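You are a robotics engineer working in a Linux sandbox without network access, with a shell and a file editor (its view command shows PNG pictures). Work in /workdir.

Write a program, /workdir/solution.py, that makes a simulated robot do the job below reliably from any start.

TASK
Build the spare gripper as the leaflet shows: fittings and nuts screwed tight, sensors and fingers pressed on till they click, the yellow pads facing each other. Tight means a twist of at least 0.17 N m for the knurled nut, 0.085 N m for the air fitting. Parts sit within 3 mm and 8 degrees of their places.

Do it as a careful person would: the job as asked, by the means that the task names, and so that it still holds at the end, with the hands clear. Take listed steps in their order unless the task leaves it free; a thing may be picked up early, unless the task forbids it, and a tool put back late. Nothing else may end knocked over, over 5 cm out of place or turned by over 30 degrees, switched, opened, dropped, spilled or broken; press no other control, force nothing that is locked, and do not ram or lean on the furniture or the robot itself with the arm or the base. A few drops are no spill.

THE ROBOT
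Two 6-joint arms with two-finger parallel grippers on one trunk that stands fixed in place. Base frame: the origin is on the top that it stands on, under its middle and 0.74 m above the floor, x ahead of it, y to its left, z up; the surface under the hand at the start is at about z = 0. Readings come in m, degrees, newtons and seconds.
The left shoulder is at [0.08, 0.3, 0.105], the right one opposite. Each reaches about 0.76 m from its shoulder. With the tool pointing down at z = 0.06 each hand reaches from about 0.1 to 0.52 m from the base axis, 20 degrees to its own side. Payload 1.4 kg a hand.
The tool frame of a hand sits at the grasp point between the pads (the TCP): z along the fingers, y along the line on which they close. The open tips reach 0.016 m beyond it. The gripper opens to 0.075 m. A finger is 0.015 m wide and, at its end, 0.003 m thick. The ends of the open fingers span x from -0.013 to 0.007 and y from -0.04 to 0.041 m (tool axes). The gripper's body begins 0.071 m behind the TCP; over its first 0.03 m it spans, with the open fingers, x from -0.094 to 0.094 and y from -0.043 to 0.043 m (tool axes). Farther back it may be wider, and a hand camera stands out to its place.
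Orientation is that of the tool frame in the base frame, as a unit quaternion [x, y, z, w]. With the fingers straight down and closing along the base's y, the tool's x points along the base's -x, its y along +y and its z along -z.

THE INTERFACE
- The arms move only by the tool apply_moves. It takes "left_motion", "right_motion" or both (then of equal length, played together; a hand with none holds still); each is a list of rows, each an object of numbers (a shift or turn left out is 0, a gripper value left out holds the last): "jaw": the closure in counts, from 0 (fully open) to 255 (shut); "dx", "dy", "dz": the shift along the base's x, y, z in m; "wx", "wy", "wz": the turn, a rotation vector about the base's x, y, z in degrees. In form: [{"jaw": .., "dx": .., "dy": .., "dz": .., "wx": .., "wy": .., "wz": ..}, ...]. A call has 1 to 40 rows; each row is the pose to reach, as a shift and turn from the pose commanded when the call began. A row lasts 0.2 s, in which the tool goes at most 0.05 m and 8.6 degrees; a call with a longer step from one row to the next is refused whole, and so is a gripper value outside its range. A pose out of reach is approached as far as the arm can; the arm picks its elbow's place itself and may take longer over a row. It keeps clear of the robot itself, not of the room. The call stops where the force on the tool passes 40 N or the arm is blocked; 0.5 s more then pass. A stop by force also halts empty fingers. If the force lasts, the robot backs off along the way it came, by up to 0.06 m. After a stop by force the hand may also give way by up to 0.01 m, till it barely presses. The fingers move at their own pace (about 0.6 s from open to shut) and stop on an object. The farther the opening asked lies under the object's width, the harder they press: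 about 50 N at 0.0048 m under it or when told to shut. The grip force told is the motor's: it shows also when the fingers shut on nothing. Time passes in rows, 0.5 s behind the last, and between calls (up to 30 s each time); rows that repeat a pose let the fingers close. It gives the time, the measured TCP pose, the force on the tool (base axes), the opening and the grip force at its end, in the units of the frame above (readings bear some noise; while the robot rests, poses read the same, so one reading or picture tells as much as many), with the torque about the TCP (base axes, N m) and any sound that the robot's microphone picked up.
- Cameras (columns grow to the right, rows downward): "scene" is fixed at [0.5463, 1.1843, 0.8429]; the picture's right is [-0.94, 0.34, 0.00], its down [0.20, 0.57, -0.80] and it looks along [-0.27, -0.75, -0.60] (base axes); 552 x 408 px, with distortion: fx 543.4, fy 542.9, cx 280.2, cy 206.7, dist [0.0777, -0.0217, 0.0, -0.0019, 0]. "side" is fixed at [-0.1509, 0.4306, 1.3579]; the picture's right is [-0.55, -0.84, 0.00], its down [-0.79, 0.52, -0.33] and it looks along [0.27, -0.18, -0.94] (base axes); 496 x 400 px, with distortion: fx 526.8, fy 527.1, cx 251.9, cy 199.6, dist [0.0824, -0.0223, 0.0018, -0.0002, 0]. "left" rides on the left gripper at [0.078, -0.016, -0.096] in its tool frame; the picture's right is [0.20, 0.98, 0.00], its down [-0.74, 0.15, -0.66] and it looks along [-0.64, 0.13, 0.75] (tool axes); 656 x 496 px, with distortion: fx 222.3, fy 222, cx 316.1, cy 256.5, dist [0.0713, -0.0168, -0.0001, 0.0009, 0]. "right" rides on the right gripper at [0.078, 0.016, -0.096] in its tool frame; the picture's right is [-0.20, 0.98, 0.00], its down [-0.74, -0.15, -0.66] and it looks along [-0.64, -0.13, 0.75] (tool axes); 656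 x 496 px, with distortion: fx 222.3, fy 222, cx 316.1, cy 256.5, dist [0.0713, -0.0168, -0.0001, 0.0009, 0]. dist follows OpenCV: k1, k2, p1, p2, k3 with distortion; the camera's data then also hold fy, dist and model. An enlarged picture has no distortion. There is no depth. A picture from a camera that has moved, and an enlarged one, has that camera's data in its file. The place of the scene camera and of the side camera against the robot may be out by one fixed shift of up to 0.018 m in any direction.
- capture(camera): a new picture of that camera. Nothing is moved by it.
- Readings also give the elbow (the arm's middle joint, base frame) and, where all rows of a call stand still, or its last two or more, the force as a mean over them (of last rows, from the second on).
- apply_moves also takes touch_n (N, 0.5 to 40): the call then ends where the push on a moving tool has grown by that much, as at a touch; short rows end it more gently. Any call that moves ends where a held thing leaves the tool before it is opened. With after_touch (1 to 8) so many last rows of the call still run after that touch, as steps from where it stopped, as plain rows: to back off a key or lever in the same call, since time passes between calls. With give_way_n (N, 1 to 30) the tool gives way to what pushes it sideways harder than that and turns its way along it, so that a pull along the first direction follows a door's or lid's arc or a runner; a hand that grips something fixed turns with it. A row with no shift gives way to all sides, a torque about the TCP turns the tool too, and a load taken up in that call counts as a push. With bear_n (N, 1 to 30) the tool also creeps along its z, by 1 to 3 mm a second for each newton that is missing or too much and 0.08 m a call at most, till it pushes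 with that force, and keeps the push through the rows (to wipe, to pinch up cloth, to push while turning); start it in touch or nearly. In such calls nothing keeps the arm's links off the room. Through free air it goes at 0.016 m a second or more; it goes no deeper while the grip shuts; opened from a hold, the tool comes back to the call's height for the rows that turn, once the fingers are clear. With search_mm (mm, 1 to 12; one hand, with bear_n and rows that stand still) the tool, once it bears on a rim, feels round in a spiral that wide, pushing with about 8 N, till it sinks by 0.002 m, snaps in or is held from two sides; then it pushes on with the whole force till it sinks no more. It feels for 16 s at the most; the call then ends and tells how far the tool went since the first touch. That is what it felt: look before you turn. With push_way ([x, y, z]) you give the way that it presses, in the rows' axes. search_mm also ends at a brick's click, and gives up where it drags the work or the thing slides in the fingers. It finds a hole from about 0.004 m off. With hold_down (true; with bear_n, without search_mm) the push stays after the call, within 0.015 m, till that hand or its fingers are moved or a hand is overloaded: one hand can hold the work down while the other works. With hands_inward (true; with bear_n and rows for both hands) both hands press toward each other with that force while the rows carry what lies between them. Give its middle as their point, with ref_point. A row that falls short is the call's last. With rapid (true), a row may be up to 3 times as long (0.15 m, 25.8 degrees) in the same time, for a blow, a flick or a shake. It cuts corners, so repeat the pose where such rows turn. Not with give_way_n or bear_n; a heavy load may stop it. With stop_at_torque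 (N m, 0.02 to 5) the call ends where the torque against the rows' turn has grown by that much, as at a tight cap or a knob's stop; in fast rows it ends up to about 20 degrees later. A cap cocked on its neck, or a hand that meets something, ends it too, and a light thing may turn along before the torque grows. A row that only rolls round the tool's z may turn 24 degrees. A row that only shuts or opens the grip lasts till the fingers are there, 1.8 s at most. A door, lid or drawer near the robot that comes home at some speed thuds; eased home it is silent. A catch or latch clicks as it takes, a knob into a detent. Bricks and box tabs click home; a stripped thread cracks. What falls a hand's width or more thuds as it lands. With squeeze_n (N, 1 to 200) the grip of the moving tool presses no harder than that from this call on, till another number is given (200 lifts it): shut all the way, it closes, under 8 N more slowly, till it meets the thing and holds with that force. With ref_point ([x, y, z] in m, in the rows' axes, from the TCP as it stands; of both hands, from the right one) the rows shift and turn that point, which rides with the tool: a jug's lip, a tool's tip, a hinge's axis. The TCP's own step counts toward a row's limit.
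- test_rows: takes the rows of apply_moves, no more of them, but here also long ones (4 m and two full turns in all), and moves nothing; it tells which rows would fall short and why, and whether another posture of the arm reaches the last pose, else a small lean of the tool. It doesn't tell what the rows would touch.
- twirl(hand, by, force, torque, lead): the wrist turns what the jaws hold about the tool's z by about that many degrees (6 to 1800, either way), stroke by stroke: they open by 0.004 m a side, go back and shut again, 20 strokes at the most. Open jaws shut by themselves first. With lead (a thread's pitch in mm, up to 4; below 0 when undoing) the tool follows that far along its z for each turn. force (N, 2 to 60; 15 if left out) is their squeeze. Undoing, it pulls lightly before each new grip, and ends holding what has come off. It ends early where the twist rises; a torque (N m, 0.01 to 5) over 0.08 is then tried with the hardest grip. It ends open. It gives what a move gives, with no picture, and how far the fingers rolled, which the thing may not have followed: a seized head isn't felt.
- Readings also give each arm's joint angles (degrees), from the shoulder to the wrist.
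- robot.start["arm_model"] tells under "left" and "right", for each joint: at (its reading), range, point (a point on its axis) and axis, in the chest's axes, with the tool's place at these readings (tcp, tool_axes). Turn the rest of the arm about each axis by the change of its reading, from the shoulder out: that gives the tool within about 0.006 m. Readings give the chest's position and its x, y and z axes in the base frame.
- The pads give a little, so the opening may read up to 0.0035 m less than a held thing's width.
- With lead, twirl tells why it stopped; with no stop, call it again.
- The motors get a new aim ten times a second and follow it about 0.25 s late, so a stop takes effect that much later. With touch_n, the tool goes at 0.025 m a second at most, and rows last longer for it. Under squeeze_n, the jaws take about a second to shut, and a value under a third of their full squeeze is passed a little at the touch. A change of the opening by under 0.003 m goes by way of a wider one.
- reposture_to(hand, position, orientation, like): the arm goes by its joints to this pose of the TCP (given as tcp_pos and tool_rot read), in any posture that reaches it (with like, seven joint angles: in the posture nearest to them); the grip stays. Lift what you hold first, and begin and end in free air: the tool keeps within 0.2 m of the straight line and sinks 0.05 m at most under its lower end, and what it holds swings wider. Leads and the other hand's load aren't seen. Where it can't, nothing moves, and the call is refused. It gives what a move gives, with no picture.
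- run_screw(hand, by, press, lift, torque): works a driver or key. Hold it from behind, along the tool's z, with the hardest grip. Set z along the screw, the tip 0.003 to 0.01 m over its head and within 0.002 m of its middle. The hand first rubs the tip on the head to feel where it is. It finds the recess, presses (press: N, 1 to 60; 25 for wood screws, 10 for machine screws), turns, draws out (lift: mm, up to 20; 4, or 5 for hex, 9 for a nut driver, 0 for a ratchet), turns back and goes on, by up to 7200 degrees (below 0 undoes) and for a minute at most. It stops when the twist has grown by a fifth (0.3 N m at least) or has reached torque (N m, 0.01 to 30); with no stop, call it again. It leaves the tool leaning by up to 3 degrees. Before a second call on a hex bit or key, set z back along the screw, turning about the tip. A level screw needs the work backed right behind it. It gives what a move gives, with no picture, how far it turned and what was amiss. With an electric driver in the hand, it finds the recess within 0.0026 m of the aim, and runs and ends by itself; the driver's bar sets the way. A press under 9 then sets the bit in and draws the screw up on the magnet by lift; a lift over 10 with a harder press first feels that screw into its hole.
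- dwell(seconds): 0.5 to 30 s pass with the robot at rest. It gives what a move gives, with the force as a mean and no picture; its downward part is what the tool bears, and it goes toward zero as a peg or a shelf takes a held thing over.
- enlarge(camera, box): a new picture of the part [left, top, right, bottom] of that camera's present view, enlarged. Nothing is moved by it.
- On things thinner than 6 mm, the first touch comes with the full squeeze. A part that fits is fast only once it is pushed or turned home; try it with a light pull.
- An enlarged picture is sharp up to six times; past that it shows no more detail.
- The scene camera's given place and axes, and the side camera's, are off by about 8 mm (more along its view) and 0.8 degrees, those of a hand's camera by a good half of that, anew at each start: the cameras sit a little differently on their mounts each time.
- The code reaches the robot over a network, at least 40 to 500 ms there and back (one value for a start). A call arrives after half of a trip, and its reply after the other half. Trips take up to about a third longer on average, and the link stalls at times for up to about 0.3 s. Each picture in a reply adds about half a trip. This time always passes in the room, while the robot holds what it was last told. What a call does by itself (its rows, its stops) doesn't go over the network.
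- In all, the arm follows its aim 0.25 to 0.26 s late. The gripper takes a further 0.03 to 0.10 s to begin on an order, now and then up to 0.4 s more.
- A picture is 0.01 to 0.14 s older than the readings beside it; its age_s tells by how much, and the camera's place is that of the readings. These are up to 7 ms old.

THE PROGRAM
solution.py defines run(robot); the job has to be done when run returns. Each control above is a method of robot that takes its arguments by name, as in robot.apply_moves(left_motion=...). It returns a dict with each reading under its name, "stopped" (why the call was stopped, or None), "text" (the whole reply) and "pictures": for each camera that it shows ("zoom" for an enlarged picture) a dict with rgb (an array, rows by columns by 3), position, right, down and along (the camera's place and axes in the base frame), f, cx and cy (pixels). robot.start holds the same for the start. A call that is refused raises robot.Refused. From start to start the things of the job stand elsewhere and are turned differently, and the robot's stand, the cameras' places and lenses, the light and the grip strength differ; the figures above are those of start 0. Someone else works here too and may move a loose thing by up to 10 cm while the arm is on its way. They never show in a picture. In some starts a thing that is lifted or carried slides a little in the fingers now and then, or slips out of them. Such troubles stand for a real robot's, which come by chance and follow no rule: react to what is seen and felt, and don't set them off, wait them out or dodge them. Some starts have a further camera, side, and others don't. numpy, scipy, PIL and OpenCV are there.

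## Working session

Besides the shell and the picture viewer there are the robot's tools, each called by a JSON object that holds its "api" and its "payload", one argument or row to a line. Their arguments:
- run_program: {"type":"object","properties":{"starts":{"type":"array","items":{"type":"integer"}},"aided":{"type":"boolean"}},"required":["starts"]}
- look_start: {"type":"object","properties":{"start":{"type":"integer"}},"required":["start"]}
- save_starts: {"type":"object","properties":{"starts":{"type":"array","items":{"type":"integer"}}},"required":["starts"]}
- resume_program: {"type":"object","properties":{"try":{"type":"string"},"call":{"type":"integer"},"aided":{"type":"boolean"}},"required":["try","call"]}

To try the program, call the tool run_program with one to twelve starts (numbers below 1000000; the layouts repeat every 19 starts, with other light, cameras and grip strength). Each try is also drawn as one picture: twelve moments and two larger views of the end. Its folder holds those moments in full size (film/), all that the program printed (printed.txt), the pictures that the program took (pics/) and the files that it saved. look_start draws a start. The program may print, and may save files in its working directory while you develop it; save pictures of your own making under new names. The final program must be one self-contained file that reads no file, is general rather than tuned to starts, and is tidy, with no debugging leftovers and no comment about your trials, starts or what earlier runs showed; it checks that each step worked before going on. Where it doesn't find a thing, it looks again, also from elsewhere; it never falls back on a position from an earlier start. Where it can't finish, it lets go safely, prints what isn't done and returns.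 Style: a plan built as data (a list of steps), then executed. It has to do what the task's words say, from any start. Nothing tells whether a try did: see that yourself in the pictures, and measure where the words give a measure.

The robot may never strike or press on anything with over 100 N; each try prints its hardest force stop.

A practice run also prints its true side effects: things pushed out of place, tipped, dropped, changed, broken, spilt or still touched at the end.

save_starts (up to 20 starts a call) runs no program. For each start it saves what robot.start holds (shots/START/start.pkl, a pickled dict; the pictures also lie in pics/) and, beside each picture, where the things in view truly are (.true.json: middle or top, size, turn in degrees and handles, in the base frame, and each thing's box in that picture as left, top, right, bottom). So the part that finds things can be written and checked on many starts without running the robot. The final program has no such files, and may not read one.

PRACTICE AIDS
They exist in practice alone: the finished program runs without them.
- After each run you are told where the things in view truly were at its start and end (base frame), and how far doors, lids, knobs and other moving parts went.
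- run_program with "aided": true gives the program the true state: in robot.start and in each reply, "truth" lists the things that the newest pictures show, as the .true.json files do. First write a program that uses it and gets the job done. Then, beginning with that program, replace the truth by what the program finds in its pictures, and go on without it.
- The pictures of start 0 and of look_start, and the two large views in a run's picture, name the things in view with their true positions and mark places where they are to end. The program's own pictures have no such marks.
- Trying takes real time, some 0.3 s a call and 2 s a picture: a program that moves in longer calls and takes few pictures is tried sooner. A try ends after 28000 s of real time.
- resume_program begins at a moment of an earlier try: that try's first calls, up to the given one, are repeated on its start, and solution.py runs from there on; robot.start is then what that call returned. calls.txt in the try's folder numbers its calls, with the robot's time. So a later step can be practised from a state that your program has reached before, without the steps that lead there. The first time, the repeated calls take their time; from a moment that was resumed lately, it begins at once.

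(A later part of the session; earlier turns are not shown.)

```bash
cd /workdir && cat work.py && cat main.py && cat x10.py && cat x5.py
```

```text
from plan import *

RESTING, LEANING = (4, 4, 1.5, 0.5, 0.5, 10), (4, 4, 2.5, 3, 3, 5)  # how far a part's pose may be off, in mm and degrees


class Hold:
    """A part in a hand, with its pose in the tool's frame."""

    def __init__(self, hand, part, at):
        """Shuts the fingers on a part that is at a pose."""
        self.hand, self.part, self.grip = hand, part, GRIPS[part.kind.name]
        self.grasp = inv(hand.tool) @ at
        self.grasp[1, 3] -= carry(self.grasp, self.grip.point)[1]
        up = hand.tool[2, :3]
        self.prior, self.doubt = self.grasp, np.diag([0.3, 0.3, 0.3, 0.8, 1.0, 1.5]) ** 2
        self.doubt[:3, :3] += 2.0 ** 2 * np.outer(np.cross(Y, up), np.cross(Y, up)) + 0.5 ** 2 * np.outer(up, up)
        opening = hand.width
        hand.grip(0)
        if hand.width < 3 or abs(hand.width + 1 - self.grip.width) > (4.5 if at[2, 2] > 0.9 else 8):
            state(hand, "missed")
            hand.grip(opening)
            raise Lost(part)
        hand.hold = self

    @property
    def at(self):
        return self.hand.tool @ self.grasp

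    @property
    def balls(self):
        points = np.r_[self.part.shape.corners()[::2], self.part.shape.points[::12]]
        return np.c_[carry(self.grasp, points), np.zeros(len(points))]

    def tool_for(self, at):
        return at @ inv(self.grasp)

    def look(self):
        self.measure(self.hand.look(carry(self.at, self.part.kind.middle), 2.2 * self.part.kind.reach), 6)

    def measure(self, view, span=3):
        """Finds the part between the fingers; what the pick told about it counts unless the part has slid since."""
        kind = self.part.kind
        sighting = seek(view, kind.shape, view.tool @ self.grasp, (2, 2, 2, 3, 3, 8), span, by="match")
        note("held", view, kind.shape, sighting.at, sighting.match)
        seen, axes = inv(view.tool) @ sighting.at, np.kron(np.eye(2), view.tool[:3, :3].T)
        ray = seen[:3, 3] - self.hand.mount()[:3, 3]
        noise = 9 * axes @ sighting.noise @ axes.T + np.diag([0.1, 0.1, 0.1, 0.3, 0.3, 0.3]) ** 2
        noise[:3, :3] += np.outer(ray, ray) * (0.2 / kind.reach) ** 2
        news = gap(seen @ kind.spin(seen, self.prior), self.prior)
        surprise = news @ np.linalg.solve(self.doubt + noise, news)
        if sighting.match > 0.35:
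            slid = np.diag([4, 0.3, 4, 1, 8, 2]) ** 2
            doubt = self.doubt + slid * (surprise > 30)
            self.grasp = nudge(self.prior, doubt @ np.linalg.solve(doubt + noise, news))
        say("held", round(sighting.match, 2), "news", news, "surprise", round(surprise, 1), "taken", gap(self.grasp, self.prior))


def misplacement(view, kind, step, housing, before):
    """How far a part is seen from its site, but for what the line of sight leaves open, and how well its edges match."""
    sighting = seek(view, kind.shape, housing @ step.site, (1.5, 1.5, 2, 0.7, 0.7, 6), 4, [(before, housing, -0.6)],
                    (-20, 0, 20) if kind.period == 60 else (0,), "match")
    note("check", view, kind.shape, sighting.at, sighting.match)
    offset = gap(inv(housing) @ sighting.at, step.site)[:3]
    ray = unit(carry(inv(housing), view.pose[:3, 3]) - step.site[:3, 3])
    weights = np.array([0.3 if step.slides else 1.0, 1.0, 0.6]) ** 2
    return offset - ray * (weights @ (offset * ray)) / (weights @ ray ** 2 + 0.05), sighting.match


class Seat:
    """The present step's part from the moment that it is in the housing."""

    def __init__(self, part, step, housing, grasp):
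        self.part, self.grasp, self.height, self.before = part, grasp, step.rest, housing.kind
        self.turned, self.fast, self.doubts, self.misses = 0.0, False, 0, 0
        shape = Shape().join(housing.shape, pose())
        shape.join(part.shape, step.site, edges=part.kind.period != 60 and not step.slides, walls=not step.slides)
        housing.kind = Kind("housing", 1, shape, "grey", 360, [TOP])


class Builder:
    """Carries out the steps of the plan."""

    def __init__(self, robot):
        self.room = Room(robot)
        self.finder = Finder(self.room)
        self.seat = None

    def see(self, hand, part, span, spins=(0,)):
        """Looks at a resting part from close by and corrects its pose."""
        view = hand.look(part.middle, 1.6 * part.kind.reach + 3 * span)
        screens, odd = neighbours(part.kind, part.at, self.room.parts), part.stance not in part.kind.stances
        sighting = (seek(view, part.shape, part.at, LEANING, span / 2, screens, by="match") if odd else
                    seek(view, part.shape, part.at, RESTING, span, screens, spins))
        note("see", view, part.shape, sighting.at, sighting.match)
        say("see", part.kind.name, gap(sighting.at, part.at), round(sighting.match, 2), round(sighting.worth, 2))
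        if sighting.match + 0.3 * sighting.worth < 0.48:
            raise Lost(part)
        if odd:
            part.put(sighting.at, part.kind.odd_stance(sighting.at), (0, 0, 0))
        else:
            part.put(pose(part.at[:3, 3], sighting.at[:3, :3]), part.stance, (5, 5, 20))
            part.learn(sighting, np.inf)

    def see_housing(self, hand, guess, site, span, size=160, stir=1.5):
        """The housing's pose as this hand's camera sees it now, and the view; stir is how far it may have been pushed."""
        housing = self.room.housing
        view = hand.look(carry(guess, 0.7 * site[:3, 3] * (1, 1, 0)), size)
        screens = [(hand.hold.part.shape, hand.hold.at, 1.5)] if hand.hold else []
        sighting = seek(view, housing.shape, guess, (3, 3, 3, 1, 1, 3), span, screens, by="match")
        if sighting.match < 0.5:
            sighting = seek(view, housing.shape, guess, (3, 3, 3, 1, 1, 3), 14, screens, (0, -6, 6, -12, 12), "match")
        note("housing", view, housing.shape, sighting.at, sighting.match)
        say("housing", gap(sighting.at, guess), round(sighting.match, 2))
        if sighting.match < 0.35:
            raise Lost(housing)
        self.room.calibration.loosen(housing.slot, stir)
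        housing.learn(sighting, np.inf)
        return view.pose @ sighting.relative, view

    def pick(self, part, step):
        """Takes up a part; gives the hold and the route that it was taken for."""
        room, grip = self.room, GRIPS[part.kind.name]
        route = plan_route(room, part, step)
        for left in (2, 1, 0):
            hand, grasp = route.hand, part.at @ route.grasp
            room.approach(hand, grasp, grip.hover + 17, grip.opening)
            self.see(hand, part, 14, part.kind.spins(part.stance))
            route = plan_route(room, part, step) if left else route
            if route.hand is hand and near(part.at @ route.grasp, grasp, 16, 16):
                break
        say("route", hand.side, round(route.cost, 1), "lean", round(np.degrees(np.arccos(-route.grasp[2, 2]))), route.stance and route.goal[:3, 3])
        grasp = inv(part.at) @ eased(room, hand, part, route.grasp)
        say("eased", gap(grasp, route.grasp))
        hand.line(hand.lifted(part.at @ grasp, grip.hover))
        hand.settle(hand.lifted(part.at @ grasp, grip.hover), 2.0, 3)
        hand.line(part.at @ grasp, pace=12)
        self.see(hand, part, 5)
        error = hand.settle(part.at @ grasp, 1.2)
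        say("at grasp", error, true_gap(part))
        if error[2] < -4:
            raise Blocked(f"the fingers don't get down to the {part.kind.name}")
        hold = Hold(hand, part, part.at)
        state(hand, "gripped")
        room.parts.remove(part)
        hand.shift(Z * 10, pace=8)
        hand.line(hand.lifted(hand.tool, 22))
        hold.look()
        return hold, route

    def set_down(self, hold, goal, stance):
        hand, part = hold.hand, hold.part
        self.room.approach(hand, hold.tool_for(goal), 25)
        hold.look()
        hand.line(pose(Z * 5) @ hold.tool_for(goal))
        hand.settle(pose(Z * 4) @ hold.tool_for(goal), 1.5, 3, tilt=1.0)
        hand.shift(-Z * 10, pace=3, rest=1)
        say("set down", gap(hold.at, goal))
        part.put(hold.at @ part.kind.spin(hold.at, goal), stance, (3, 3, 10))
        self.room.parts.append(part)
        self.let_go(hold, hold.grip.opening)

    def put_aside(self, hold):
        """Sets a held part down on the nearest free spot."""
        hand = hold.hand
        options = [(at @ hold.part.kind.spin(at, hold.at), stance) for at, stance in free_rests(self.room, hold.part)]
        tools = np.array([hold.tool_for(at) for at, _ in options])
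        hand.hold = None
        clear, height = self.room.clearance(hand, tools, hold.grip.opening)
        hand.hold = hold
        costs = (np.linalg.norm(tools[:, :3, 3] - hand.tool[:3, 3], axis=1) + 20 * (12 - np.nan_to_num(clear)).clip(0)
                 + 1000 * (hand.margin(tools) < 3) + 1000 * (height < -1) + 10 * self.room.aversion(hand, tools))
        self.set_down(hold, *options[costs.argmin()])

    def release(self, hand, opening):
        """Eases the push on a held part and opens the fingers."""
        if hand.hold:
            hand.line(pose(-Z) @ hand.tool)
            hand.grip(opening)

    def let_go(self, hold, opening):
        hand = hold.hand
        self.release(hand, opening)
        hand.shift(Z * 14, pace=8)
        hand.line(hand.lifted(hand.tool, hold.grip.hover))

    def fetch(self, step):
        """Brings a part into its site, by way of the table where one carry can't do it."""
        room = self.room
        self.finder.require(step.kind)
        part = min(room.all(step.kind), key=lambda part: best_route(room, part, step).cost - 100 * min(part.worth, 0.58))
        for _ in range(5):
            hold, route = self.pick(part, step)
            if route.stance is None:
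                break
            self.set_down(hold, route.goal, route.stance)
        else:
            raise Trouble(f"the {step.name} can't be brought to the housing")
        hand, entry = hold.hand, pose(Z * step.entry) @ route.goal
        room.approach(hand, hold.tool_for(room.housing.at @ entry), 22)
        housing = self.align(hold, room.housing.at, step, 12)
        hand.line(hand.lifted(hold.tool_for(housing @ entry), 9))
        housing = self.lower(hold, step, route.goal, housing, step.entry)
        self.seat = Seat(part, step, room.housing, route.grasp)
        return hold, housing

    def align(self, hold, housing, step, span=3):
        """Sees the held part and the housing in one picture; gives the housing's pose."""
        housing, view = self.see_housing(hold.hand, housing, step.site, span, max(140, 2 * hold.part.kind.reach))
        hold.measure(view)
        return housing

    def range_error(self, hold, housing, step, height):
        """A picture tells little of distances along the line of sight; a part that rests at a known height does.

        Gives the housing's pose as it is seen, and the shift that it needs.
        """
        housing = self.align(hold, housing, step)
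        ray = hold.at[:3, 3] - (hold.hand.tool @ hold.hand.mount())[:3, 3]
        excess = gap(inv(housing) @ hold.at, step.site)[2] - height
        say("range", step.kind, round(excess, 2), gap(inv(housing) @ hold.at, step.site)[:3])
        return housing, ray / ray[2] * np.clip(excess, -4.5, 4.5)

    def lower(self, hold, step, site, housing, level):
        """Lowers a part from a level above its site till it sits, or till its thread or catch begins."""
        hand, point, lead = hold.hand, hold.grasp[:3, 3], np.zeros(3)
        tilt = 0.5 if hold.part.kind.reach < 30 else 0.8 if hold.part.kind.reach < 60 else 1.3
        hand.heard, sits = "", step.rest + min(2.5, (step.entry - step.rest) / 2 - 0.3)
        ahead = unit((hold.at[:3, 3] - (hand.tool @ hand.mount())[:3, 3]) * (1, 1, 0))

        def above(height, aside=np.zeros(3)):
            return hold.tool_for(pose(lead + aside + Z * height) @ housing @ site)

        def offset():
            return gap(inv(pose(lead) @ housing) @ hold.at, site)

        for attempt in range(14):
            if attempt % 5 == 0 and level > step.entry - 3.5 and hold.part.kind.period < 90:
                beside = above(step.entry + 3, 5 * unit(hand.tool[:3, 1] * (1, 1, 0)))
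                hand.line(beside, pace=8)
                hand.settle(beside, 1.2, 3, point, tilt)
                hand.dip(10)
                housing, lead = self.range_error(hold, housing, step, step.entry)
                level, lead = step.entry, lead + 0.5 * ahead
                hand.dip(-8, pace=4)
            hand.line(above(level + 3), pace=5)
            hand.settle(above(level + 3), 1.0, 3, point, tilt)
            housing = self.align(hold, housing, step)
            spiral = 0.55 * np.cos(2.4 * attempt) * ahead + 0.35 * np.sin(2.4 * attempt) * np.cross(Z, ahead)
            aside = spiral * attempt ** 0.5 * (attempt > 1)
            error = hand.settle(hand.dipped(above(level, aside), -2), 0.6, 6, point, tilt)
            hand.dip(min(level - step.rest + 7, 11) - error[2])
            landed = offset()  # debug
            if sits < offset()[2] < level - 2:
                hand.line(above(step.rest - 5), pace=3, rest=1)
            say("try", attempt, "settled", error[:3], "landed", landed[:3], "end", offset(), "f", hand.force, hand.heard)
            if offset()[2] < sits or "snap" in hand.heard:
                return pose(lead) @ housing
            level = offset()[2]
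        raise Trouble(f"the {step.name} doesn't go in")

    def regrip(self, step):
        """Takes hold again of the part in the housing; gives the hold and the housing's pose."""
        room, grip, seat = self.room, GRIPS[step.kind], self.seat
        costs = site_costs(room, step)
        side, lean, yaw = np.unravel_index(costs.argmin(), costs.shape)
        hand, site, seat.grasp = room.hands[side], pose(Z * seat.height) @ step.site, grip.tools[lean, yaw]
        room.approach(hand, room.housing.at @ site @ seat.grasp, grip.hover + 17, grip.width + step.play)
        housing = room.housing.at
        for rise in (grip.hover, 0):
            housing, offset, match = self.judge(hand, step, housing)
            at = housing @ pose(X * offset[0] * (step.slides and match > 0.33)) @ site
            hand.line(hand.lifted(at @ seat.grasp, rise), pace=10)
            if hand.settle(hand.lifted(at @ seat.grasp, rise), 1.0, 3)[2] < -4:
                raise Blocked(f"the fingers don't get down to the {step.name}")
        try:
            hold = Hold(hand, seat.part, at)
        except Lost:
            seat.misses += 1
            if seat.misses < 3 and match > 0.33:
                raise Trouble(f"the fingers miss the {step.name}") from None
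            self.seat, room.housing.kind = None, seat.before
            raise Dropped(seat.part, hand.tool[:3, 3]) from None
        if not (step.thread or seat.fast):
            housing = self.lower(hold, step, step.site, housing, seat.height)
        return hold, housing

    def press(self, hold, step):
        hand = hold.hand
        for force in (8, 12, 16, 22):
            if "snap" in hand.heard:
                break
            hand.play([hand.aim] * 8, bear_n=force, push_way=[0, 0, -1])
            say("press", force, hand.force, hand.heard)
        if "snap" not in hand.heard:
            raise Trouble(f"the {step.name} didn't click")
        self.seat.height, self.seat.fast = 0.0, True

    def centre(self, hold, step, housing):
        """Slides a seated part to its place along the housing, looking at it with the fingers open."""
        hand, slack, last = hold.hand, 0.3, np.inf
        for left in range(4, -1, -1):
            self.release(hand, hold.grip.width + step.play)
            housing, offset, match = self.judge(hand, step, housing)
            say("centre", offset, round(match, 2), truth_of(step))
            if abs(offset[0]) < 0.9 or match < 0.33 or not left:
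                return housing
            slack, last = slack + 0.6 * (abs(offset[0] - last) < 0.6), offset[0]
            hold = Hold(hand, hold.part, housing @ pose(X * offset[0]) @ step.site)
            off = gap(inv(housing) @ hold.at, step.site)[0]
            hand.settle(pose(-(off + np.clip(3 * off, -slack, slack)) * housing[:3, 0]) @ hand.tool, 0.7, 3, tilt=0.2)

    def screw(self, hold, step, housing):
        """Turns a part in, stroke by stroke, till the twist has risen at the end of the thread."""
        hand, thread, seat = hold.hand, step.thread, self.seat
        full, halted = 360 * thread.length / thread.pitch, False
        for _ in range(60):
            start, centre, heading = hand.tool, hold.at[:3, 3], yaw_of(housing)
            forth = min(self.stroke_room(hold, step, housing)[1], max(full + 60 - seat.turned, 40))
            self.spin(hand, start, centre, -forth, 12, 5.0, stop_at_torque=1.4 * thread.twist)
            done = wrap(-angles(hand.tool @ inv(start))[2] - 90) + 90
            seat.turned += done
            seat.height = max(thread.length - seat.turned / 360 * thread.pitch, 0.0)
            say("stroke", round(forth), round(seat.turned), gap(inv(housing) @ hold.at, step.site)[:3], hand.force, hand.torque[2], bool(hand.stopped), hand.heard, truth_of(step))
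            if hand.stopped and (abs(seat.turned - full) < 60 or halted and done < 35):
                break
            halted = bool(hand.stopped)
            hand.grip(hold.grip.width + step.play)
            housing, _ = self.see_housing(hand, housing, step.site, 5, stir=3.0)
            if wrap(heading - yaw_of(housing)) > 6 and seat.turned > full - 60:
                break
            if seat.turned > full + 720:
                raise Trouble(f"the {step.name} turns without getting tight")
            hold, housing = self.turn_back(hold, step, housing)
        else:
            raise Trouble(f"there is no room to turn the {step.name}")
        seat.height, seat.fast = 0.0, True
        return housing

    def on_axis(self, hold, step, housing, turn_by=0):
        """The pose of the seated part and the tool's pose on it, both turned as the hand is and by so much more."""
        site, grasp = housing @ pose(Z * self.seat.height) @ step.site, self.seat.grasp
        at = site @ flat(0, 0, 0, yaw_of(inv(site) @ hold.hand.tool @ inv(grasp)) + turn_by)
        return at, at @ grasp

    def turn_back(self, hold, step, housing):
        """Turns the open hand back round a screw and takes hold again, of a hexagon by its flats."""
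        hand, back = hold.hand, self.stroke_room(hold, step, housing)[0]
        back = back // 60 * 60 if hold.part.kind.period and back > 60 else back
        at, tool = self.on_axis(hold, step, housing)
        self.spin(hand, tool, at[:3, 3], back, 15)
        housing, _ = self.see_housing(hand, housing, step.site, 5, stir=0.2)
        at, tool = self.on_axis(hold, step, housing)
        hand.settle(tool, 0.8, 3)
        return Hold(hand, hold.part, at), housing

    def stroke_room(self, hold, step, housing):
        """How far the hand can turn round a seated part: against the clock and with it."""
        hand = hold.hand
        tools = np.array([self.on_axis(hold, step, housing, angle)[1] for angle in np.arange(-180, 181, 5)])
        held, hand.hold = hand.hold, None
        clear = self.room.clearance(hand, tools, hold.grip.width + step.play)[0]
        hand.hold = held
        for least in (0.5, -0.7, -2):
            free = (hand.margin(tools) > 3) & (clear > least)
            free[34:39] = True
            ways = [5 * int(np.cumprod(way).sum()) for way in (free[37:], free[35::-1])]
            if sum(ways) >= 70:
                break
        return ways

    def spin(self, hand, start, centre, by, pace, sink=0.0, **options):
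        """Turns the tool from a pose about an upright axis; on the way it is aimed lower by sink."""
        count = int(abs(by) / pace + 0.999) or 1
        turns = [flat(*centre, by * (i + 1) / count) @ pose(-centre) @ start for i in range(count)]
        tools = [pose(-Z * sink) @ tool for tool in turns] + [pose(-Z * sink / 4) @ turns[-1]]
        hand.play([hand.reading(tool) for tool in tools], rapid=True, **options)
        self.room.calibration.loosen(hand.share[:6], 0.08)

    def judge(self, hand, step, housing):
        """The housing's pose, how far the seated part is from its site and how well it is seen."""
        kind = self.seat.part.kind
        housing, view = self.see_housing(hand, housing, step.site, 8, max(160, 2.2 * kind.reach), 3.0)
        return housing, *misplacement(view, kind, step, housing, self.seat.before.shape)

    def check(self, hand, step, housing):
        """Sees whether the part sits in its site, again from farther up if in doubt; one felt there twice over passes."""
        seat = self.seat
        for look in range(3):
            if look:
                hand.line(hand.lifted(hand.tool, 10))
            housing, offset, match = self.judge(hand, step, housing)
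            say("CHECK", step.kind, offset, round(match, 2), truth_of(step))
            if match > 0.33 and np.linalg.norm(offset) < (3.5 if step.slides else 2.5):
                return
        if seat.doubts < 2:
            seat.doubts += 1
            seat.height = 0.0 if seat.fast or match < 0.33 else np.clip(2 * offset[2], 0, 5)
            raise Trouble(f"the {step.name} isn't seen in its place")

    def mount(self, step):
        """Brings a part to its site and fastens it there."""
        self.finder.require("housing")
        for hand in self.room.hands:
            if hand.hold:
                self.put_aside(hand.hold)
        hold, housing = self.regrip(step) if self.seat else self.fetch(step)
        if step.thread:
            housing = self.screw(hold, step, housing)
        if step.click and not self.seat.fast:
            self.press(hold, step)
        if step.slides:
            housing = self.centre(hold, step, housing)
        self.let_go(hold, hold.grip.width + step.play)
        self.check(hold.hand, step, housing)

    def back_off(self):
        """Takes the hands up and away from whatever they were working on."""
        for hand in self.room.hands:
            if hand.hold and self.seat:
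                self.let_go(hand.hold, hand.hold.grip.width + 9)
            elif hand.tool[2, 3] < 130:
                hand.allow(1.0)
                hand.shift(Z * 14, pace=8)
                hand.line(hand.lifted(hand.tool, 25), pace=12)

    def carry_out(self, step):
        """Does one step, starting over from where things are after any trouble."""
        self.seat = None
        for attempt in range(12):
            try:
                if attempt:
                    self.back_off()
                return self.mount(step)
            except Hopeless:
                raise
            except (Trouble, ValueError, IndexError) as trouble:
                print(f"{step.name}: {trouble}")
                say("TROUBLE", trouble, "in", [f.name for f in traceback.extract_tb(trouble.__traceback__)][1:])
                if isinstance(trouble, (Lost, Dropped)) and not (self.seat and trouble.part is self.seat.part):
                    self.finder.forget(trouble.part, trouble.place)
                if self.room.intent:
                    self.room.shunned.append((*self.room.intent, 80 if isinstance(trouble, Blocked) else 15))
                    self.room.intent = None
        raise Hopeless(f"the {step.name} went wrong too often")

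    def withdraw(self):
        """Lets go safely of whatever is still held and takes both hands clear."""
        with suppress(Trouble):
            self.back_off()
        for hand in self.room.hands:
            with suppress(Trouble):
                if hand.hold:
                    self.put_aside(hand.hold)
            with suppress(Trouble):
                self.room.park(hand)
from work import *


def run(robot):
    builder, steps = Builder(robot), list(PLAN)
    try:
        builder.finder.survey()
        while steps:
            builder.carry_out(steps[0])
            steps.pop(0)
    except (Trouble, ValueError, IndexError) as trouble:
        print(f"Giving up: {trouble}.")
    builder.withdraw()
    print("Not done: " + ", ".join(step.name for step in steps) if steps else "The gripper is built.")
FAULT={'drop':None}
RNG=[None]
_swing=Hand.swing
def swing(self,stations,**options):
    if self.hold and FAULT['drop'] is not None:
        target,d=FAULT['drop']
        reads=[self.aim]
        for station in stations: reads+=self.chain.sweep(reads[-1],station)+[station]
        apart=[np.linalg.norm((carry(self.true(r)@self.hold.grasp,self.hold.part.kind.middle)-target)[:2]) for r in reads]
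        if min(apart)<95:
            FAULT['drop']=None
            k=max(1,next(i for i,a in enumerate(apart) if a<=max(d,min(apart)+3))); part=self.hold.part
            self.play(reads[1:k+1],**options)
            say('INJECT drop',part.kind.name,k,len(reads),self.hold.at[:3,3])
            self.play([reads[k]]*2,opening=self.width+8); self.shift(Z*25)
            ROBOT.capture(camera='scene'); say('INJECT now',[(np.round(np.multiply(t['centre'],1000)).tolist(),t['yaw'],t['tilt']) for t in ROBOT.truth if NAMES.get(t['name']) in (part.kind.name,'housing')])
            raise Dropped(part,self.tool[:3,3])
    return _swing(self,stations,**options)
Hand.swing=swing
def collect(B,i):
    step=PLAN[i]; B.seat=None; say('===== drop',step.name)
    FAULT['drop']=(B.room.housing.middle,RNG[0].uniform(20,95))
    try: B.fetch(step)
    except Dropped as e:
        B.back_off(); x,y,_=B.room.housing.middle; views=B.finder.overlook((x-110,x+110,y-110,y+110),6)
        truths=[]
        ROBOT.capture(camera='scene')
        for h in B.room.hands: h.reply=None
        data=[dict(pose=v.pose,focal=v.focal,centre=v.centre,dist=v.dist,png=cv2.imencode('.png',v.rgb)[1],tool=v.tool,width=v.width,side=v.hand.side) for v in views]
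        checkpoint((B,step.kind,e.place,data,ROBOT.truth),f'drop{i}')
    except Trouble as e: say('FAILED',repr(e)); B.withdraw()
def run(robot):
    robot=begin(robot); B=Builder(robot); B.finder.survey()
    r=RNG[0]=np.random.default_rng(int(abs(robot.start['left_tcp_pos'][0]*1e4+robot.start['right_tcp_pos'][2]*1e6)))
    done,drops=[((),(0,2,3)),((2,3),(4,5,7)),((2,3,4,5,6),(7,)),((2,3,4,5,6),(7,)),((3,4,7),(8,10,12,9,11,13))][r.integers(5)]
    say('MODE',done,drops)
    try:
        for i in done: say('=====',PLAN[i].name); B.carry_out(PLAN[i])
        for i in drops: collect(B,i)
    except Exception as e: say('FAILED',repr(e),[f'{f.name}:{f.lineno}' for f in traceback.extract_tb(e.__traceback__)])
    say('DONE',f'cpu {time.process_time():.0f}')
_print=print
def print(*a,**k):
    if 'file' in k: _print(*a,**k)
def verdict(robot):
    robot.capture(camera='scene')
    say('VERDICT',' '.join(f"{s.kind[:3]}{truth_of(s).split(' H ')[0][4:].replace(' yaw ','y').replace(' tilt ','t').replace(' ',',')}" for s in PLAN))
def steps(B,which):
    for i in which:
        step=PLAN[i]; checkpoint(B,str(i)); say('=====',step.name,f'cpu {time.process_time():.0f}')
        try: B.carry_out(step)
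        except Exception as e:
            say('FAILED',e,[f'{f.name}:{f.lineno}' for f in traceback.extract_tb(e.__traceback__)]); print('failed',step.name,e); return
    for h in B.room.hands: B.room.park(h)
    say('DONE',f'cpu {time.process_time():.0f}'); print('done'); verdict(ROBOT)
def run(robot):
    robot=begin(robot); B=Builder(robot); B.finder.survey(); steps(B,range(14))
```

```bash
cd /workdir && cat find.py && cat room.py && cat t93.py
```

```text
from tumble import *

TABLE = (-40, 640, -640, 640)
# Tool poses from which the left hand overlooks its side (x, y, z, yaw, lean); the right hand mirrors them.
SURVEY = [(360, 290, 235, 0, 20), (340, 130, 235, -25, 20), (180, 130, 185, -100, 13), (215, 170, 175, -40, 7),
          (350, 300, 190, 65, 22), (225, 330, 130, 100, 15), (235, 300, 165, 0, 5)]
GROUPS = [("housing", "cover", "holder"), ("nut", "pinion", "fitting"), ("sensor", "finger"), ("rack", "dowel")]


class Finder:
    """Finds the parts in the hand cameras' pictures."""

    def __init__(self, room):
        self.room, self.missing = room, [kind for kind in KINDS.values() for _ in range(kind.count)]
        self.misses, self.clues, self.falls, self.random = [], [], {}, np.random.default_rng(0)

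    def survey(self):
        """The first look at the table."""
        views = []
        for hand in self.room.hands:
            for index, (x, y, z, yaw, lean) in enumerate(SURVEY):
                with suppress(Blocked):
                    hand.swing([upright((x, y * hand.sign, z), yaw * hand.sign, lean)], opening=OPEN)
                if not index:
                    hand.find_camera()
                views.append(hand.look())
            hand.table = table_colour(views[-len(SURVEY):])
        self.calibrate(views)
        self.take_stock(views, TABLE)
        self.missing = [kind for kind in self.missing if kind.name != "holder"]

    def calibrate(self, views):
        """Learns the arms' errors from the parts of striking colour, which even a single view shows well."""
        marks = {}
        for names in (("cover",), ("sensor",), ("nut", "pinion"), ("fitting",)):
            found = [c for view in views for kind in map(KINDS.get, names)
                     for c in spot(kind, kind.stances[:1], [view.hand.place(view)], TABLE, marks, 3, 3.0) if c.worth > 0.55]
            for candidate in sorted(found, key=lambda c: -c.worth):
                sighting = candidate.sightings[0]
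                view = sighting.view.hand.place(sighting.view)
                at = view.pose @ sighting.relative
                apart = {part: np.linalg.norm(part.at[:2, 3] - at[:2, 3]) for part in marks}
                alike = sorted((part for part in marks if part.kind is candidate.kind), key=apart.get)
                known = next((part for part in alike if view not in marks[part] and part.learn(sighting, 20)), None)
                if known:
                    marks[known].append(view)
                elif len(alike) < candidate.kind.count and candidate.worth > 0.6 and min(apart.values(), default=99) > 25:
                    part = Part(candidate.kind, self.room.calibration)
                    part.put(at, candidate.stance)
                    part.learn(sighting)
                    marks[part] = [view]

    def take_stock(self, views, area, dropped=None):
        """Adds the missing parts in the views: those that clearly stand upright, then those that a close look bears out."""
        for sure in (True, False):
            for names in GROUPS:
                looks = 8
                for candidate in self.candidates(views, area, names, dropped, sure):
                    if candidate.kind not in self.missing or any(map(candidate.clashes, self.room.parts)):
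                        continue
                    if candidate.worth > 0.6:
                        self.add(candidate)
                    elif not sure and looks and candidate.worth > 0.3:
                        looks -= 1
                        self.inspect(candidate)
            self.room.clutter.carve([view.hand.place(view) for view in views], self.room.parts)

    def candidates(self, views, area, names, dropped, upright):
        """The guesses at missing parts of some kinds, the best first."""
        for view in views:
            view.hand.place(view)
        found = []
        for kind in dict.fromkeys(self.missing):
            if kind.name in names:
                stances = kind.stances[:1] if upright and kind is not dropped else kind.stances
                count = self.missing.count(kind) + (18 if kind.name == "dowel" else 3)
                found += spot(kind, stances, views, area, self.room.parts, count)
        for candidate in found:
            candidate.worth -= 0.12 * (candidate.stance is not candidate.kind.stances[0] and candidate.kind is not dropped)
            candidate.worth -= 0.15 * self.missed(candidate)
        return sorted(found, key=lambda candidate: -candidate.worth)

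    def missed(self, candidate):
        """How often a part of this kind was looked for in vain at this place."""
        places = [place for kind, place in self.misses if kind is candidate.kind]
        return sum(np.linalg.norm(place[:2] - candidate.middle[:2]) < 12 for place in places)

    def inspect(self, candidate):
        """Takes a close look at a doubtful candidate from a safe distance, and adds the part if it is there."""
        kind, (x, y, _) = candidate.kind, candidate.middle
        points = carry(candidate.at, kind.shape.points[::len(kind.shape.points) // 12])
        options = sorted(self.vantages(), key=lambda option: -self.shown(*option, points, 70 + kind.reach).sum())
        hand = next((hand for hand, tool in options[:3] if self.visit(hand, tool)), None)
        if hand:
            view, span = hand.look(candidate.middle, 2.6 * kind.reach + 45), kind.reach
            area = x - span, x + span, y - span, y + span
            guesses = [candidate] + spot(kind, kind.stances, [view], area, self.room.parts, 3)
            best = max((guess.prove(view) for guess in guesses), key=attrgetter("worth"))
            note("inspect", view, kind.shape, best.at, best.sightings[0].match, screens=[([k for k, v in SHAPES.items() if v is s], a) for s, a, _ in candidate.screens], stance=kind.stances.index(best.stance), guess=candidate.at, table=hand.table, truth=ROBOT.truths[0])
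            say("inspect", kind.name, kind.stances.index(candidate.stance), (round(x), round(y)), "->", kind.stances.index(best.stance), best.middle, "proof", round(best.worth, 2), true_gap(best))
            if best.worth > 0.57 and not any(map(best.clashes, self.room.parts)):
                return self.add(best)
        self.misses.append((kind, np.array([x, y])))

    def add(self, candidate):
        room = self.room
        part = Part(candidate.kind, room.calibration, candidate.worth)
        part.put(candidate.at, candidate.stance, (6, 6, 10))
        for sighting in candidate.sightings:
            if sighting.worth > 0.5 and sighting.seen > 0.7:
                part.learn(sighting, 20)
        room.parts.append(part)
        self.missing.remove(part.kind)
        say("found", part.kind.name, (part.kind.stances + [part.stance]).index(part.stance), part.middle, round(yaw_of(part.at)), round(part.worth, 2), true_gap(part))
        if part.stance is KINDS["cover"].stances[0] and not room.all(REST.name):
            rest = Part(REST, room.calibration)
            rest.put(part.at, REST.stances[0], (0, 0, 0))
            room.parts.append(rest)

    def forget(self, part, place):
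        """Counts a part as missing near a place; what was taken for it is clutter till the table is seen there."""
        self.missing.append(part.kind)
        self.clues.append((part.kind, place, part not in self.room.parts))
        if part in self.room.parts:
            self.room.parts.remove(part)
            self.room.clutter.heights[self.room.clutter.under(part)] = 30
            self.misses.append((part.kind, part.middle))
        else:
            self.falls[part.kind] = place

    def require(self, *names):
        """Makes sure that the lost parts are found again, and that a part of each of these kinds is known."""
        while self.clues:
            if self.clues[0][0] in self.missing:
                self.search(*self.clues[0])
            self.clues.pop(0)
        for name in names:
            if not self.room.all(name):
                self.search(next(kind for kind in self.missing if kind.name == name))

    def search(self, kind, near=None, dropped=False):
        """Looks for a missing part from new places: round a point if one is given, then all over the table."""
        rounds = [] if near is None else [(near[0] + np.array([-r, r]), near[1] + np.array([-r, r]), count)
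                                          for r, count in ((125, 4), (230, 7))]
        before = self.missing.count(kind)
        for index, (xs, ys, count) in enumerate(rounds + [(TABLE[:2], TABLE[2:], 14)] * 3):
            area = (*np.clip(xs, *TABLE[:2]), *np.clip(ys, *TABLE[2:]))
            self.take_stock(self.overlook(area, count), area, kind if dropped else None)
            if self.missing.count(kind) < before or index % 2 and kind in self.falls and self.rummage(kind, self.falls[kind]):
                return
        raise Hopeless(f"the {kind.name} can't be found")

    def rummage(self, kind, near):
        """Looks for a part that fell near a point and lies anyhow, first on the large things; tells whether it was found."""
        room = self.room
        for x, y, _ in [part.middle for part in self.large() + room.all(REST.name)] + [near]:
            if np.hypot(x - near[0], y - near[1]) > 260:
                continue
            area = x - 110, x + 110, y - 110, y + 110
            views, found = self.steadied(self.overlook(area, 6)), []
            for score, at in Tumble(kind, views, room, area, self.random).best():
                candidate = Candidate(kind, kind.odd_stance(at), at, [], room.parts)
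                matches = [Sighting(view, kind.shape, at, (1, 1, 1, 2, 2, 2), 1.5, candidate.screens).match for view in views]
                candidate.worth = (score + sum(sorted(matches)[-3:]) / 3) / 2 - 0.15 * self.missed(candidate)
                found.append(candidate)
            best = max(found, key=attrgetter("worth"))
            say("rummage", kind.name, (round(x), round(y)), "->", best.middle, round(np.degrees(np.arccos(best.at[2, 2]))), round(best.worth, 2), true_gap(best))
            if best.worth > 0.82:
                self.add(best)
                return True

    def steadied(self, views):
        """Corrects the pose of each view that shows the housing, so that the views agree closely."""
        housing = self.room.housing
        for view in views:
            sighting = seek(view, housing.shape, housing.at, (3, 3, 3, 1, 1, 3), 8, by="match")
            if sighting.match > 0.45:
                shift = housing.at @ inv(sighting.at)
                view.pose, view.screens = shift @ view.pose, [(shape, shift @ at, grow) for shape, at, grow in view.screens]
        return views

    def vantages(self):
        """Hands and tool poses all over the table that are well clear of everything."""
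        options = []
        for hand in self.room.hands:
            polars = self.random.uniform((-120, 110, 90, -35, 0, -105), (120, 480, 240, 0, 0, 105), (1200, 6))
            tools = np.array([hand.chain.tool(polar) for polar in polars])
            tools = tools[hand.margin(tools) > 4]
            options += [(hand, tool) for tool in tools[np.minimum(*self.room.clearance(hand, tools, OPEN)) > 30]]
        return options

    def shown(self, hand, tool, points, enough):
        """How well a hand's camera would show each point (0 to 1); nearer than enough is no better."""
        hand.lens.pose = tool @ hand.mount()
        eye, pixels = hand.lens.pose[:3, 3], hand.lens.project(points)
        shown = ((pixels > np.add(WIDE[:2], 25)) & (pixels < np.subtract(WIDE[2:], 25))).all(1)
        for shape, at, reach in [(claw_shape(OPEN), tool, np.inf)] + [(p.shape, p.at, p.kind.reach + 30) for p in self.large()]:
            close = shown & (np.linalg.norm(points - at[:3, 3], axis=1) < reach)
            if close.any():
                shown[close] = ~shape.hides(carry(inv(at), eye), carry(inv(at), points[close]), 3)
        return shown * np.minimum(enough / np.linalg.norm(points - eye, axis=1), 1) ** 2

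    def large(self):
        return [part for part in self.room.parts if part.kind.name in GROUPS[0]]

    def visit(self, hand, tool):
        """Takes a hand to a pose for a look; tells whether it got there."""
        with suppress(Blocked):
            self.room.park(self.room.other(hand))
            self.room.travel(hand, tool, None if hand.hold else OPEN)
            return True

    def overlook(self, area, count):
        """Views that together show an area well, each part of it from several sides, and most of all the nooks."""
        cells = np.mgrid[area[0]:area[1]:16, area[2]:area[3]:16, 12:13].reshape(3, -1).T.astype(float)
        need = 1.0 * (self.room.clutter.distance(cells + 60 * Z) > 0) + 0.3
        for part in self.large():
            need += 6 * (part.shape.distance(carry(inv(part.at), cells)) < 25)
        options, chosen = [(hand, tool, self.shown(hand, tool, cells, 250)) for hand, tool in self.vantages()], []
        for _ in range(count):
            apart = lambda tool: min([np.linalg.norm(tool[:3, 3] - other[:3, 3]) for _, other in chosen] + [110])
            hand, tool, shown = max(options, key=lambda option: option[2] @ need * apart(option[1]))
            chosen.append((hand, tool))
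            need = need * (1 - 0.7 * shown)
        chosen.sort(key=lambda choice: (choice[0].sign, choice[0].chain.polar(choice[1])[0]))
        views = [hand.look() for hand, tool in chosen if self.visit(hand, tool)]
        for view in views: note("over", view, more=[], n=id(view))
        return views
from hand import *

MAST = mast_shape()


@lru_cache
def gripper_balls(sign, opening):
    """Balls (x, y, z, radius) that fill a gripper with its camera, in the tool's frame."""
    balls = [(88, -16 * sign, -108, 24), (50, -8 * sign, -118, 20), (-44, 0, -128, 40)]
    balls += [(x, y, -82, 22) for x in (-70, -42, -14) for y in (-30, 0, 30)]
    for k in (1, -1):
        balls += [(x, k * (opening / 2 + 12), -64, 12) for x in np.linspace(-76, -5, 6)]
        for z in (14, 10, 5, 0, -6, -13, -21, -30, -42):
            radius, back = np.interp(z, (-52, -13.5, 15.5), (11.8, 3.7, 1.5)), np.interp(z, (-52, 0, 15.5), (-62, -15, -4))
            count = int((6.5 - back) / (2 * radius + 2)) + 1
            balls += [(x, k * (opening / 2 + radius), z, radius) for x in np.linspace(back + radius, 6.5 - radius, count)]
    return np.array(balls, float)


def placed(tools, balls):
    centres = balls[:, :3] @ tools[:, :3, :3].transpose(0, 2, 1) + tools[:, None, :3, 3]
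    return np.concatenate([centres, 0 * centres[..., :1] + balls[:, 3:]], -1)


def arm_balls(hand, tools):
    """For each tool pose, the balls of the foot and upper arm, and those of the forearm and wrist."""
    _, points, axes = hand.chain.posture(tools)

    def row(a, b, radii):
        shares = np.linspace(0, 1, len(radii))
        return np.stack([np.c_[a + (b - a) * share, np.full(len(a), r)] for share, r in zip(shares, radii)], 1)
    foot, shoulder, elbow, knuckle, wrist, _ = points.transpose(1, 0, 2)
    return (np.hstack([row(foot + 20 * Z, shoulder, (50, 50, 64)), row(shoulder, elbow, [33] * 7)]),
            np.hstack([row(elbow, knuckle, [33] * 7), row(wrist, wrist + 55 * axes[:, 4], (40, 40))]))


def between(these, those):
    """The least gap between two sets of balls."""
    apart = np.linalg.norm(these[..., :, None, :3] - those[..., None, :, :3], axis=-1)
    return (apart - these[..., :, None, 3] - those[..., None, :, 3]).min((-2, -1))


class Clutter:
    """How high the unknown things stand: all room is taken but that through which bare table was seen.

    What isn't a wall is taken to slope back from its foot, as the leaflet does.
    """
    CELL, CORNER, SIZE = 5.0, np.array([-150, -750]), (180, 300)
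    LEVELS = (0, 15, 30, 45, 65, 90, 120, 150, 180, 220, 260, 300, 600)

    def __init__(self):
        self.cells = np.dstack([*(np.indices(self.SIZE) * self.CELL + self.CORNER[:, None, None]), np.zeros(self.SIZE)])
        self.heights, self.spaces = np.full(self.SIZE, 600.0), None

    def carve(self, views, parts):
        """Frees the room that these views show to be empty but for the known parts."""
        strange, masked = np.zeros((2, *self.SIZE), bool)
        for view in views:
            known = grown(sum(silhouette(view, part.shape, part.at) for part in parts), 9)
            other = cv2.blur(view.paints.share("bare"), (5, 5)) < 0.5
            bare = view.paints.free & ~grown(other, 4)
            marks = np.dstack([bare, view.paints.free & other & ~known, known]).astype(np.float32)
            for level in self.LEVELS[:-3]:
                points = self.cells + Z * level
                seen = sample(marks, view.project(points), cv2.BORDER_CONSTANT) > 0.5
                seen &= ((points - view.pose[:3, 3]) @ view.pose[:3, 2:3] > 40) & (level < view.pose[2, 3] - 30)
                self.heights[seen[..., 0] & (self.heights > level)] = level
                if not level:
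                    strange, masked = strange | seen[..., 1], masked | seen[..., 2]
        self.heights[masked & ~strange] = 0
        for part in parts:
            self.heights[self.under(part)] = 0
        if self.spaces is None:
            self.heights[~strange & (self.cells[..., 0] < 430) & (np.abs(self.cells[..., 1]) < 430)] = 0
        heights = cv2.morphologyEx(self.heights, cv2.MORPH_OPEN, np.ones((2, 2)))
        wall = cv2.erode(np.uint8(heights > 300), np.ones((self.SIZE[0] * 2 // 3, 1)), borderValue=0).any(0)
        heights[self.cells[..., 0] < 110] = 0
        slope = 1.73 * self.CELL * cv2.distanceTransform(np.uint8(heights > 0), cv2.DIST_L2, 5)
        heights = np.where(wall, 600, np.minimum(heights, 20 + slope))
        self.spaces = [(cv2.distanceTransform(np.uint8(heights <= level), cv2.DIST_L2, 5) - 0.5) * self.CELL
                       for level in self.LEVELS[:-1]]

    def under(self, part):
        outline = cv2.convexHull(carry(part.at, part.shape.corners())[:, :2].astype(np.float32))
        corners = self.cell(outline[:, 0])[:, ::-1].astype(np.int32)
        return grown(cv2.fillConvexPoly(np.zeros(self.SIZE, np.uint8), corners, 1), 2)

    def cell(self, points):
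        return np.clip(((points[..., :2] - self.CORNER) / self.CELL).round().astype(int), 0, np.subtract(self.SIZE, 1))

    def distance(self, points):
        rows, columns = np.moveaxis(self.cell(points), -1, 0)
        return np.min([np.hypot(space[rows, columns].clip(0), (points[..., 2] - top).clip(0))
                       for space, top in zip(self.spaces, self.LEVELS[1:])], 0)


class Room:
    """What stands on the table, and the arms' ways among it."""

    def __init__(self, robot):
        self.calibration = Calibration()
        self.hands = [Hand(robot, side, self.calibration) for side in ("left", "right")]
        self.parts, self.clutter = [], Clutter()
        self.intent, self.shunned = None, []  # the hand and tool pose last aimed at, and those at which work went wrong

    def all(self, name):
        return [part for part in self.parts if part.kind.name == name]

    @property
    def housing(self):
        return self.all("housing")[0]

    def other(self, hand):
        return self.hands[self.hands[0] is hand]

    def aversion(self, hand, tools):
        """The cost of trying again what has gone wrong before."""
        return sum(cost * near(tools, tool, 30, 20) + 5 * near(tools, tool, 30, 179)
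                   for whose, tool, cost in self.shunned if whose is hand)

    def distance(self, points, skip=None):
        """How far points are from all things but one part; beyond 80 mm it isn't exact."""
        result, near = self.clutter.distance(points), np.linalg.norm(points[..., :2], axis=-1) < 130
        result[near] = np.minimum(result[near], MAST.distance(points[near]))
        for part in self.parts:
            near = np.linalg.norm(points - part.middle, axis=-1) < part.kind.reach + 80
            if part is not skip and near.any():
                result[near] = np.minimum(result[near], part.shape.distance(carry(inv(part.at), points[near])))
        return result

    def clearance(self, hand, tools, opening, skip=None, parked=True):
        """For each tool pose, the gap between the arm with its load and all things, and its height over the table.

        The other arm counts as parked, or else where it is.
        """
        gripper, (base, forearm) = gripper_balls(hand.sign, round(opening)), arm_balls(hand, tools)
        body = placed(tools, gripper[:12])
        balls = np.hstack([placed(tools, np.r_[gripper, hand.load]), forearm])
        other = self.other(hand)
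        beside = (other.parking if parked else other.tool)[None]
        rest = np.hstack([*arm_balls(other, beside), placed(beside, gripper_balls(other.sign, OPEN)[:18])])
        gaps = [(self.distance(balls[..., :3], skip) - balls[..., 3]).min(1),
                between(np.hstack([body, forearm]), rest) - 22,
                between(np.hstack([balls[:, :len(gripper):2], forearm[:, -2:]]), base) - 8]
        return np.min(gaps, 0), (balls[..., 2] - balls[..., 3]).min(1)

    def travel(self, hand, goal, opening=None):
        """Takes the tool to a pose by a way that keeps clear of everything."""
        ways = []
        for stations in self.ways(hand, goal):
            tools = np.array(sum((hand.chain.sweep(a, b, 0.4) for a, b in zip([hand.tool] + stations, stations)), [hand.tool]))
            clear = np.minimum(*self.clearance(hand, tools, max(hand.width, opening or 0), parked=False))
            ends = [(clear[end] - 2, np.linalg.norm(tools[:, :3, 3] - tools[end, :3, 3], axis=1)) for end in (0, -1)]
            wanted = np.min([np.minimum(there + 0.3 * away, 16) for there, away in ends], 0)
            margins = hand.margin(tools)
            lack = np.nan_to_num(wanted - clear, nan=99) + 50 * (margins.min() < min(margins[0], 0) - 2)
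            cost = sum(half.max().clip(0) for half in np.array_split(lack + 2 * (np.minimum(wanted, 5) - clear).clip(0), 2))
            ways.append((np.nan_to_num(cost, nan=999), -lack.max(), stations))
            if cost <= 0:
                break
        _, spare, stations = min(ways, key=lambda way: way[0])
        say("travel", hand.side, len(ways), round(spare, 1), goal[:3, 3])
        if spare < -14:
            raise Blocked(f"there is no clear way for the {hand.side} arm")
        self.calibration.loosen(hand.share[:6], 0.08)
        fresh = [b for a, b in zip([hand.tool] + stations, stations) if np.abs(gap(a, b)).max() > 0.1]
        hand.swing([hand.reading(station) for station in fresh or [goal]], opening=opening)

    @staticmethod
    def ways(hand, goal):
        """Lists of stations to a goal, the plainest first; a long way leads over the loose parts."""
        ends = np.array([hand.chain.polar(hand.tool), hand.chain.polar(goal)])
        far = np.linalg.norm(gap(goal, hand.tool)[:2]) > 70
        drawn_in, round_about = ends.copy(), np.array([ends[0], ends.mean(0), ends[1]])
        drawn_in[:, 1], round_about[1, 1] = ends[:, 1].clip(0, 330), ends[:, 1].max()
        levels = (0, 60, 85, 100, 120, 145, 170, 200)[2 * far:]
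        uneven = [pair for level in levels[2::2] for pair in ((level, levels[0]), (levels[0], level))]
        for heights in [(level, level) for level in levels] + uneven:
            for polars in (ends, drawn_in, round_about):
                rises = (np.linspace(*heights, len(polars)) - polars[:, 2]).clip(0)
                yield [hand.lifted(hand.chain.tool(polar), rise) for polar, rise in zip(polars, rises)] + [goal]

    def park(self, hand):
        if np.abs(gap(hand.parking, hand.tool)).max() > 30:
            self.travel(hand, hand.parking)

    def approach(self, hand, tool, rise, opening=None):
        """Takes a hand to so much above a pose, with the other one out of its way."""
        self.intent = hand, tool
        self.park(self.other(hand))
        self.travel(hand, hand.lifted(tool, rise), opening)
import sys,time
from pd import *
QUIET[0]=False
for a in sys.argv[1:]:
    n,i,*other=a.split('/'); p=f'runs/038_start{n}/ck_drop{i}.pk'
    B,kind,place,views,T=sample_(p); H=B.room.housing
    if other: kind=KINDS[other[0]]
    F=B.finder; F.overlook=lambda area,count: views; F.large=lambda:[H]; F.missing.append(kind); ROBOT.truths=[T]
    B.room.parts=[q for q in B.room.parts if q.kind is not REST]
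    t0=time.process_time(); print(a,end=' ')
    F.large=lambda:[]
    if F.rummage(kind,H.middle):
        part=B.room.parts[-1]; step=PLAN[int(i)]; r=best_route(B.room,part,step)
        print('     route %.0f'%r.cost,r.hand.side,'via' if r.stance else 'direct','%.0fs'%(time.process_time()-t0),flush=True)
```

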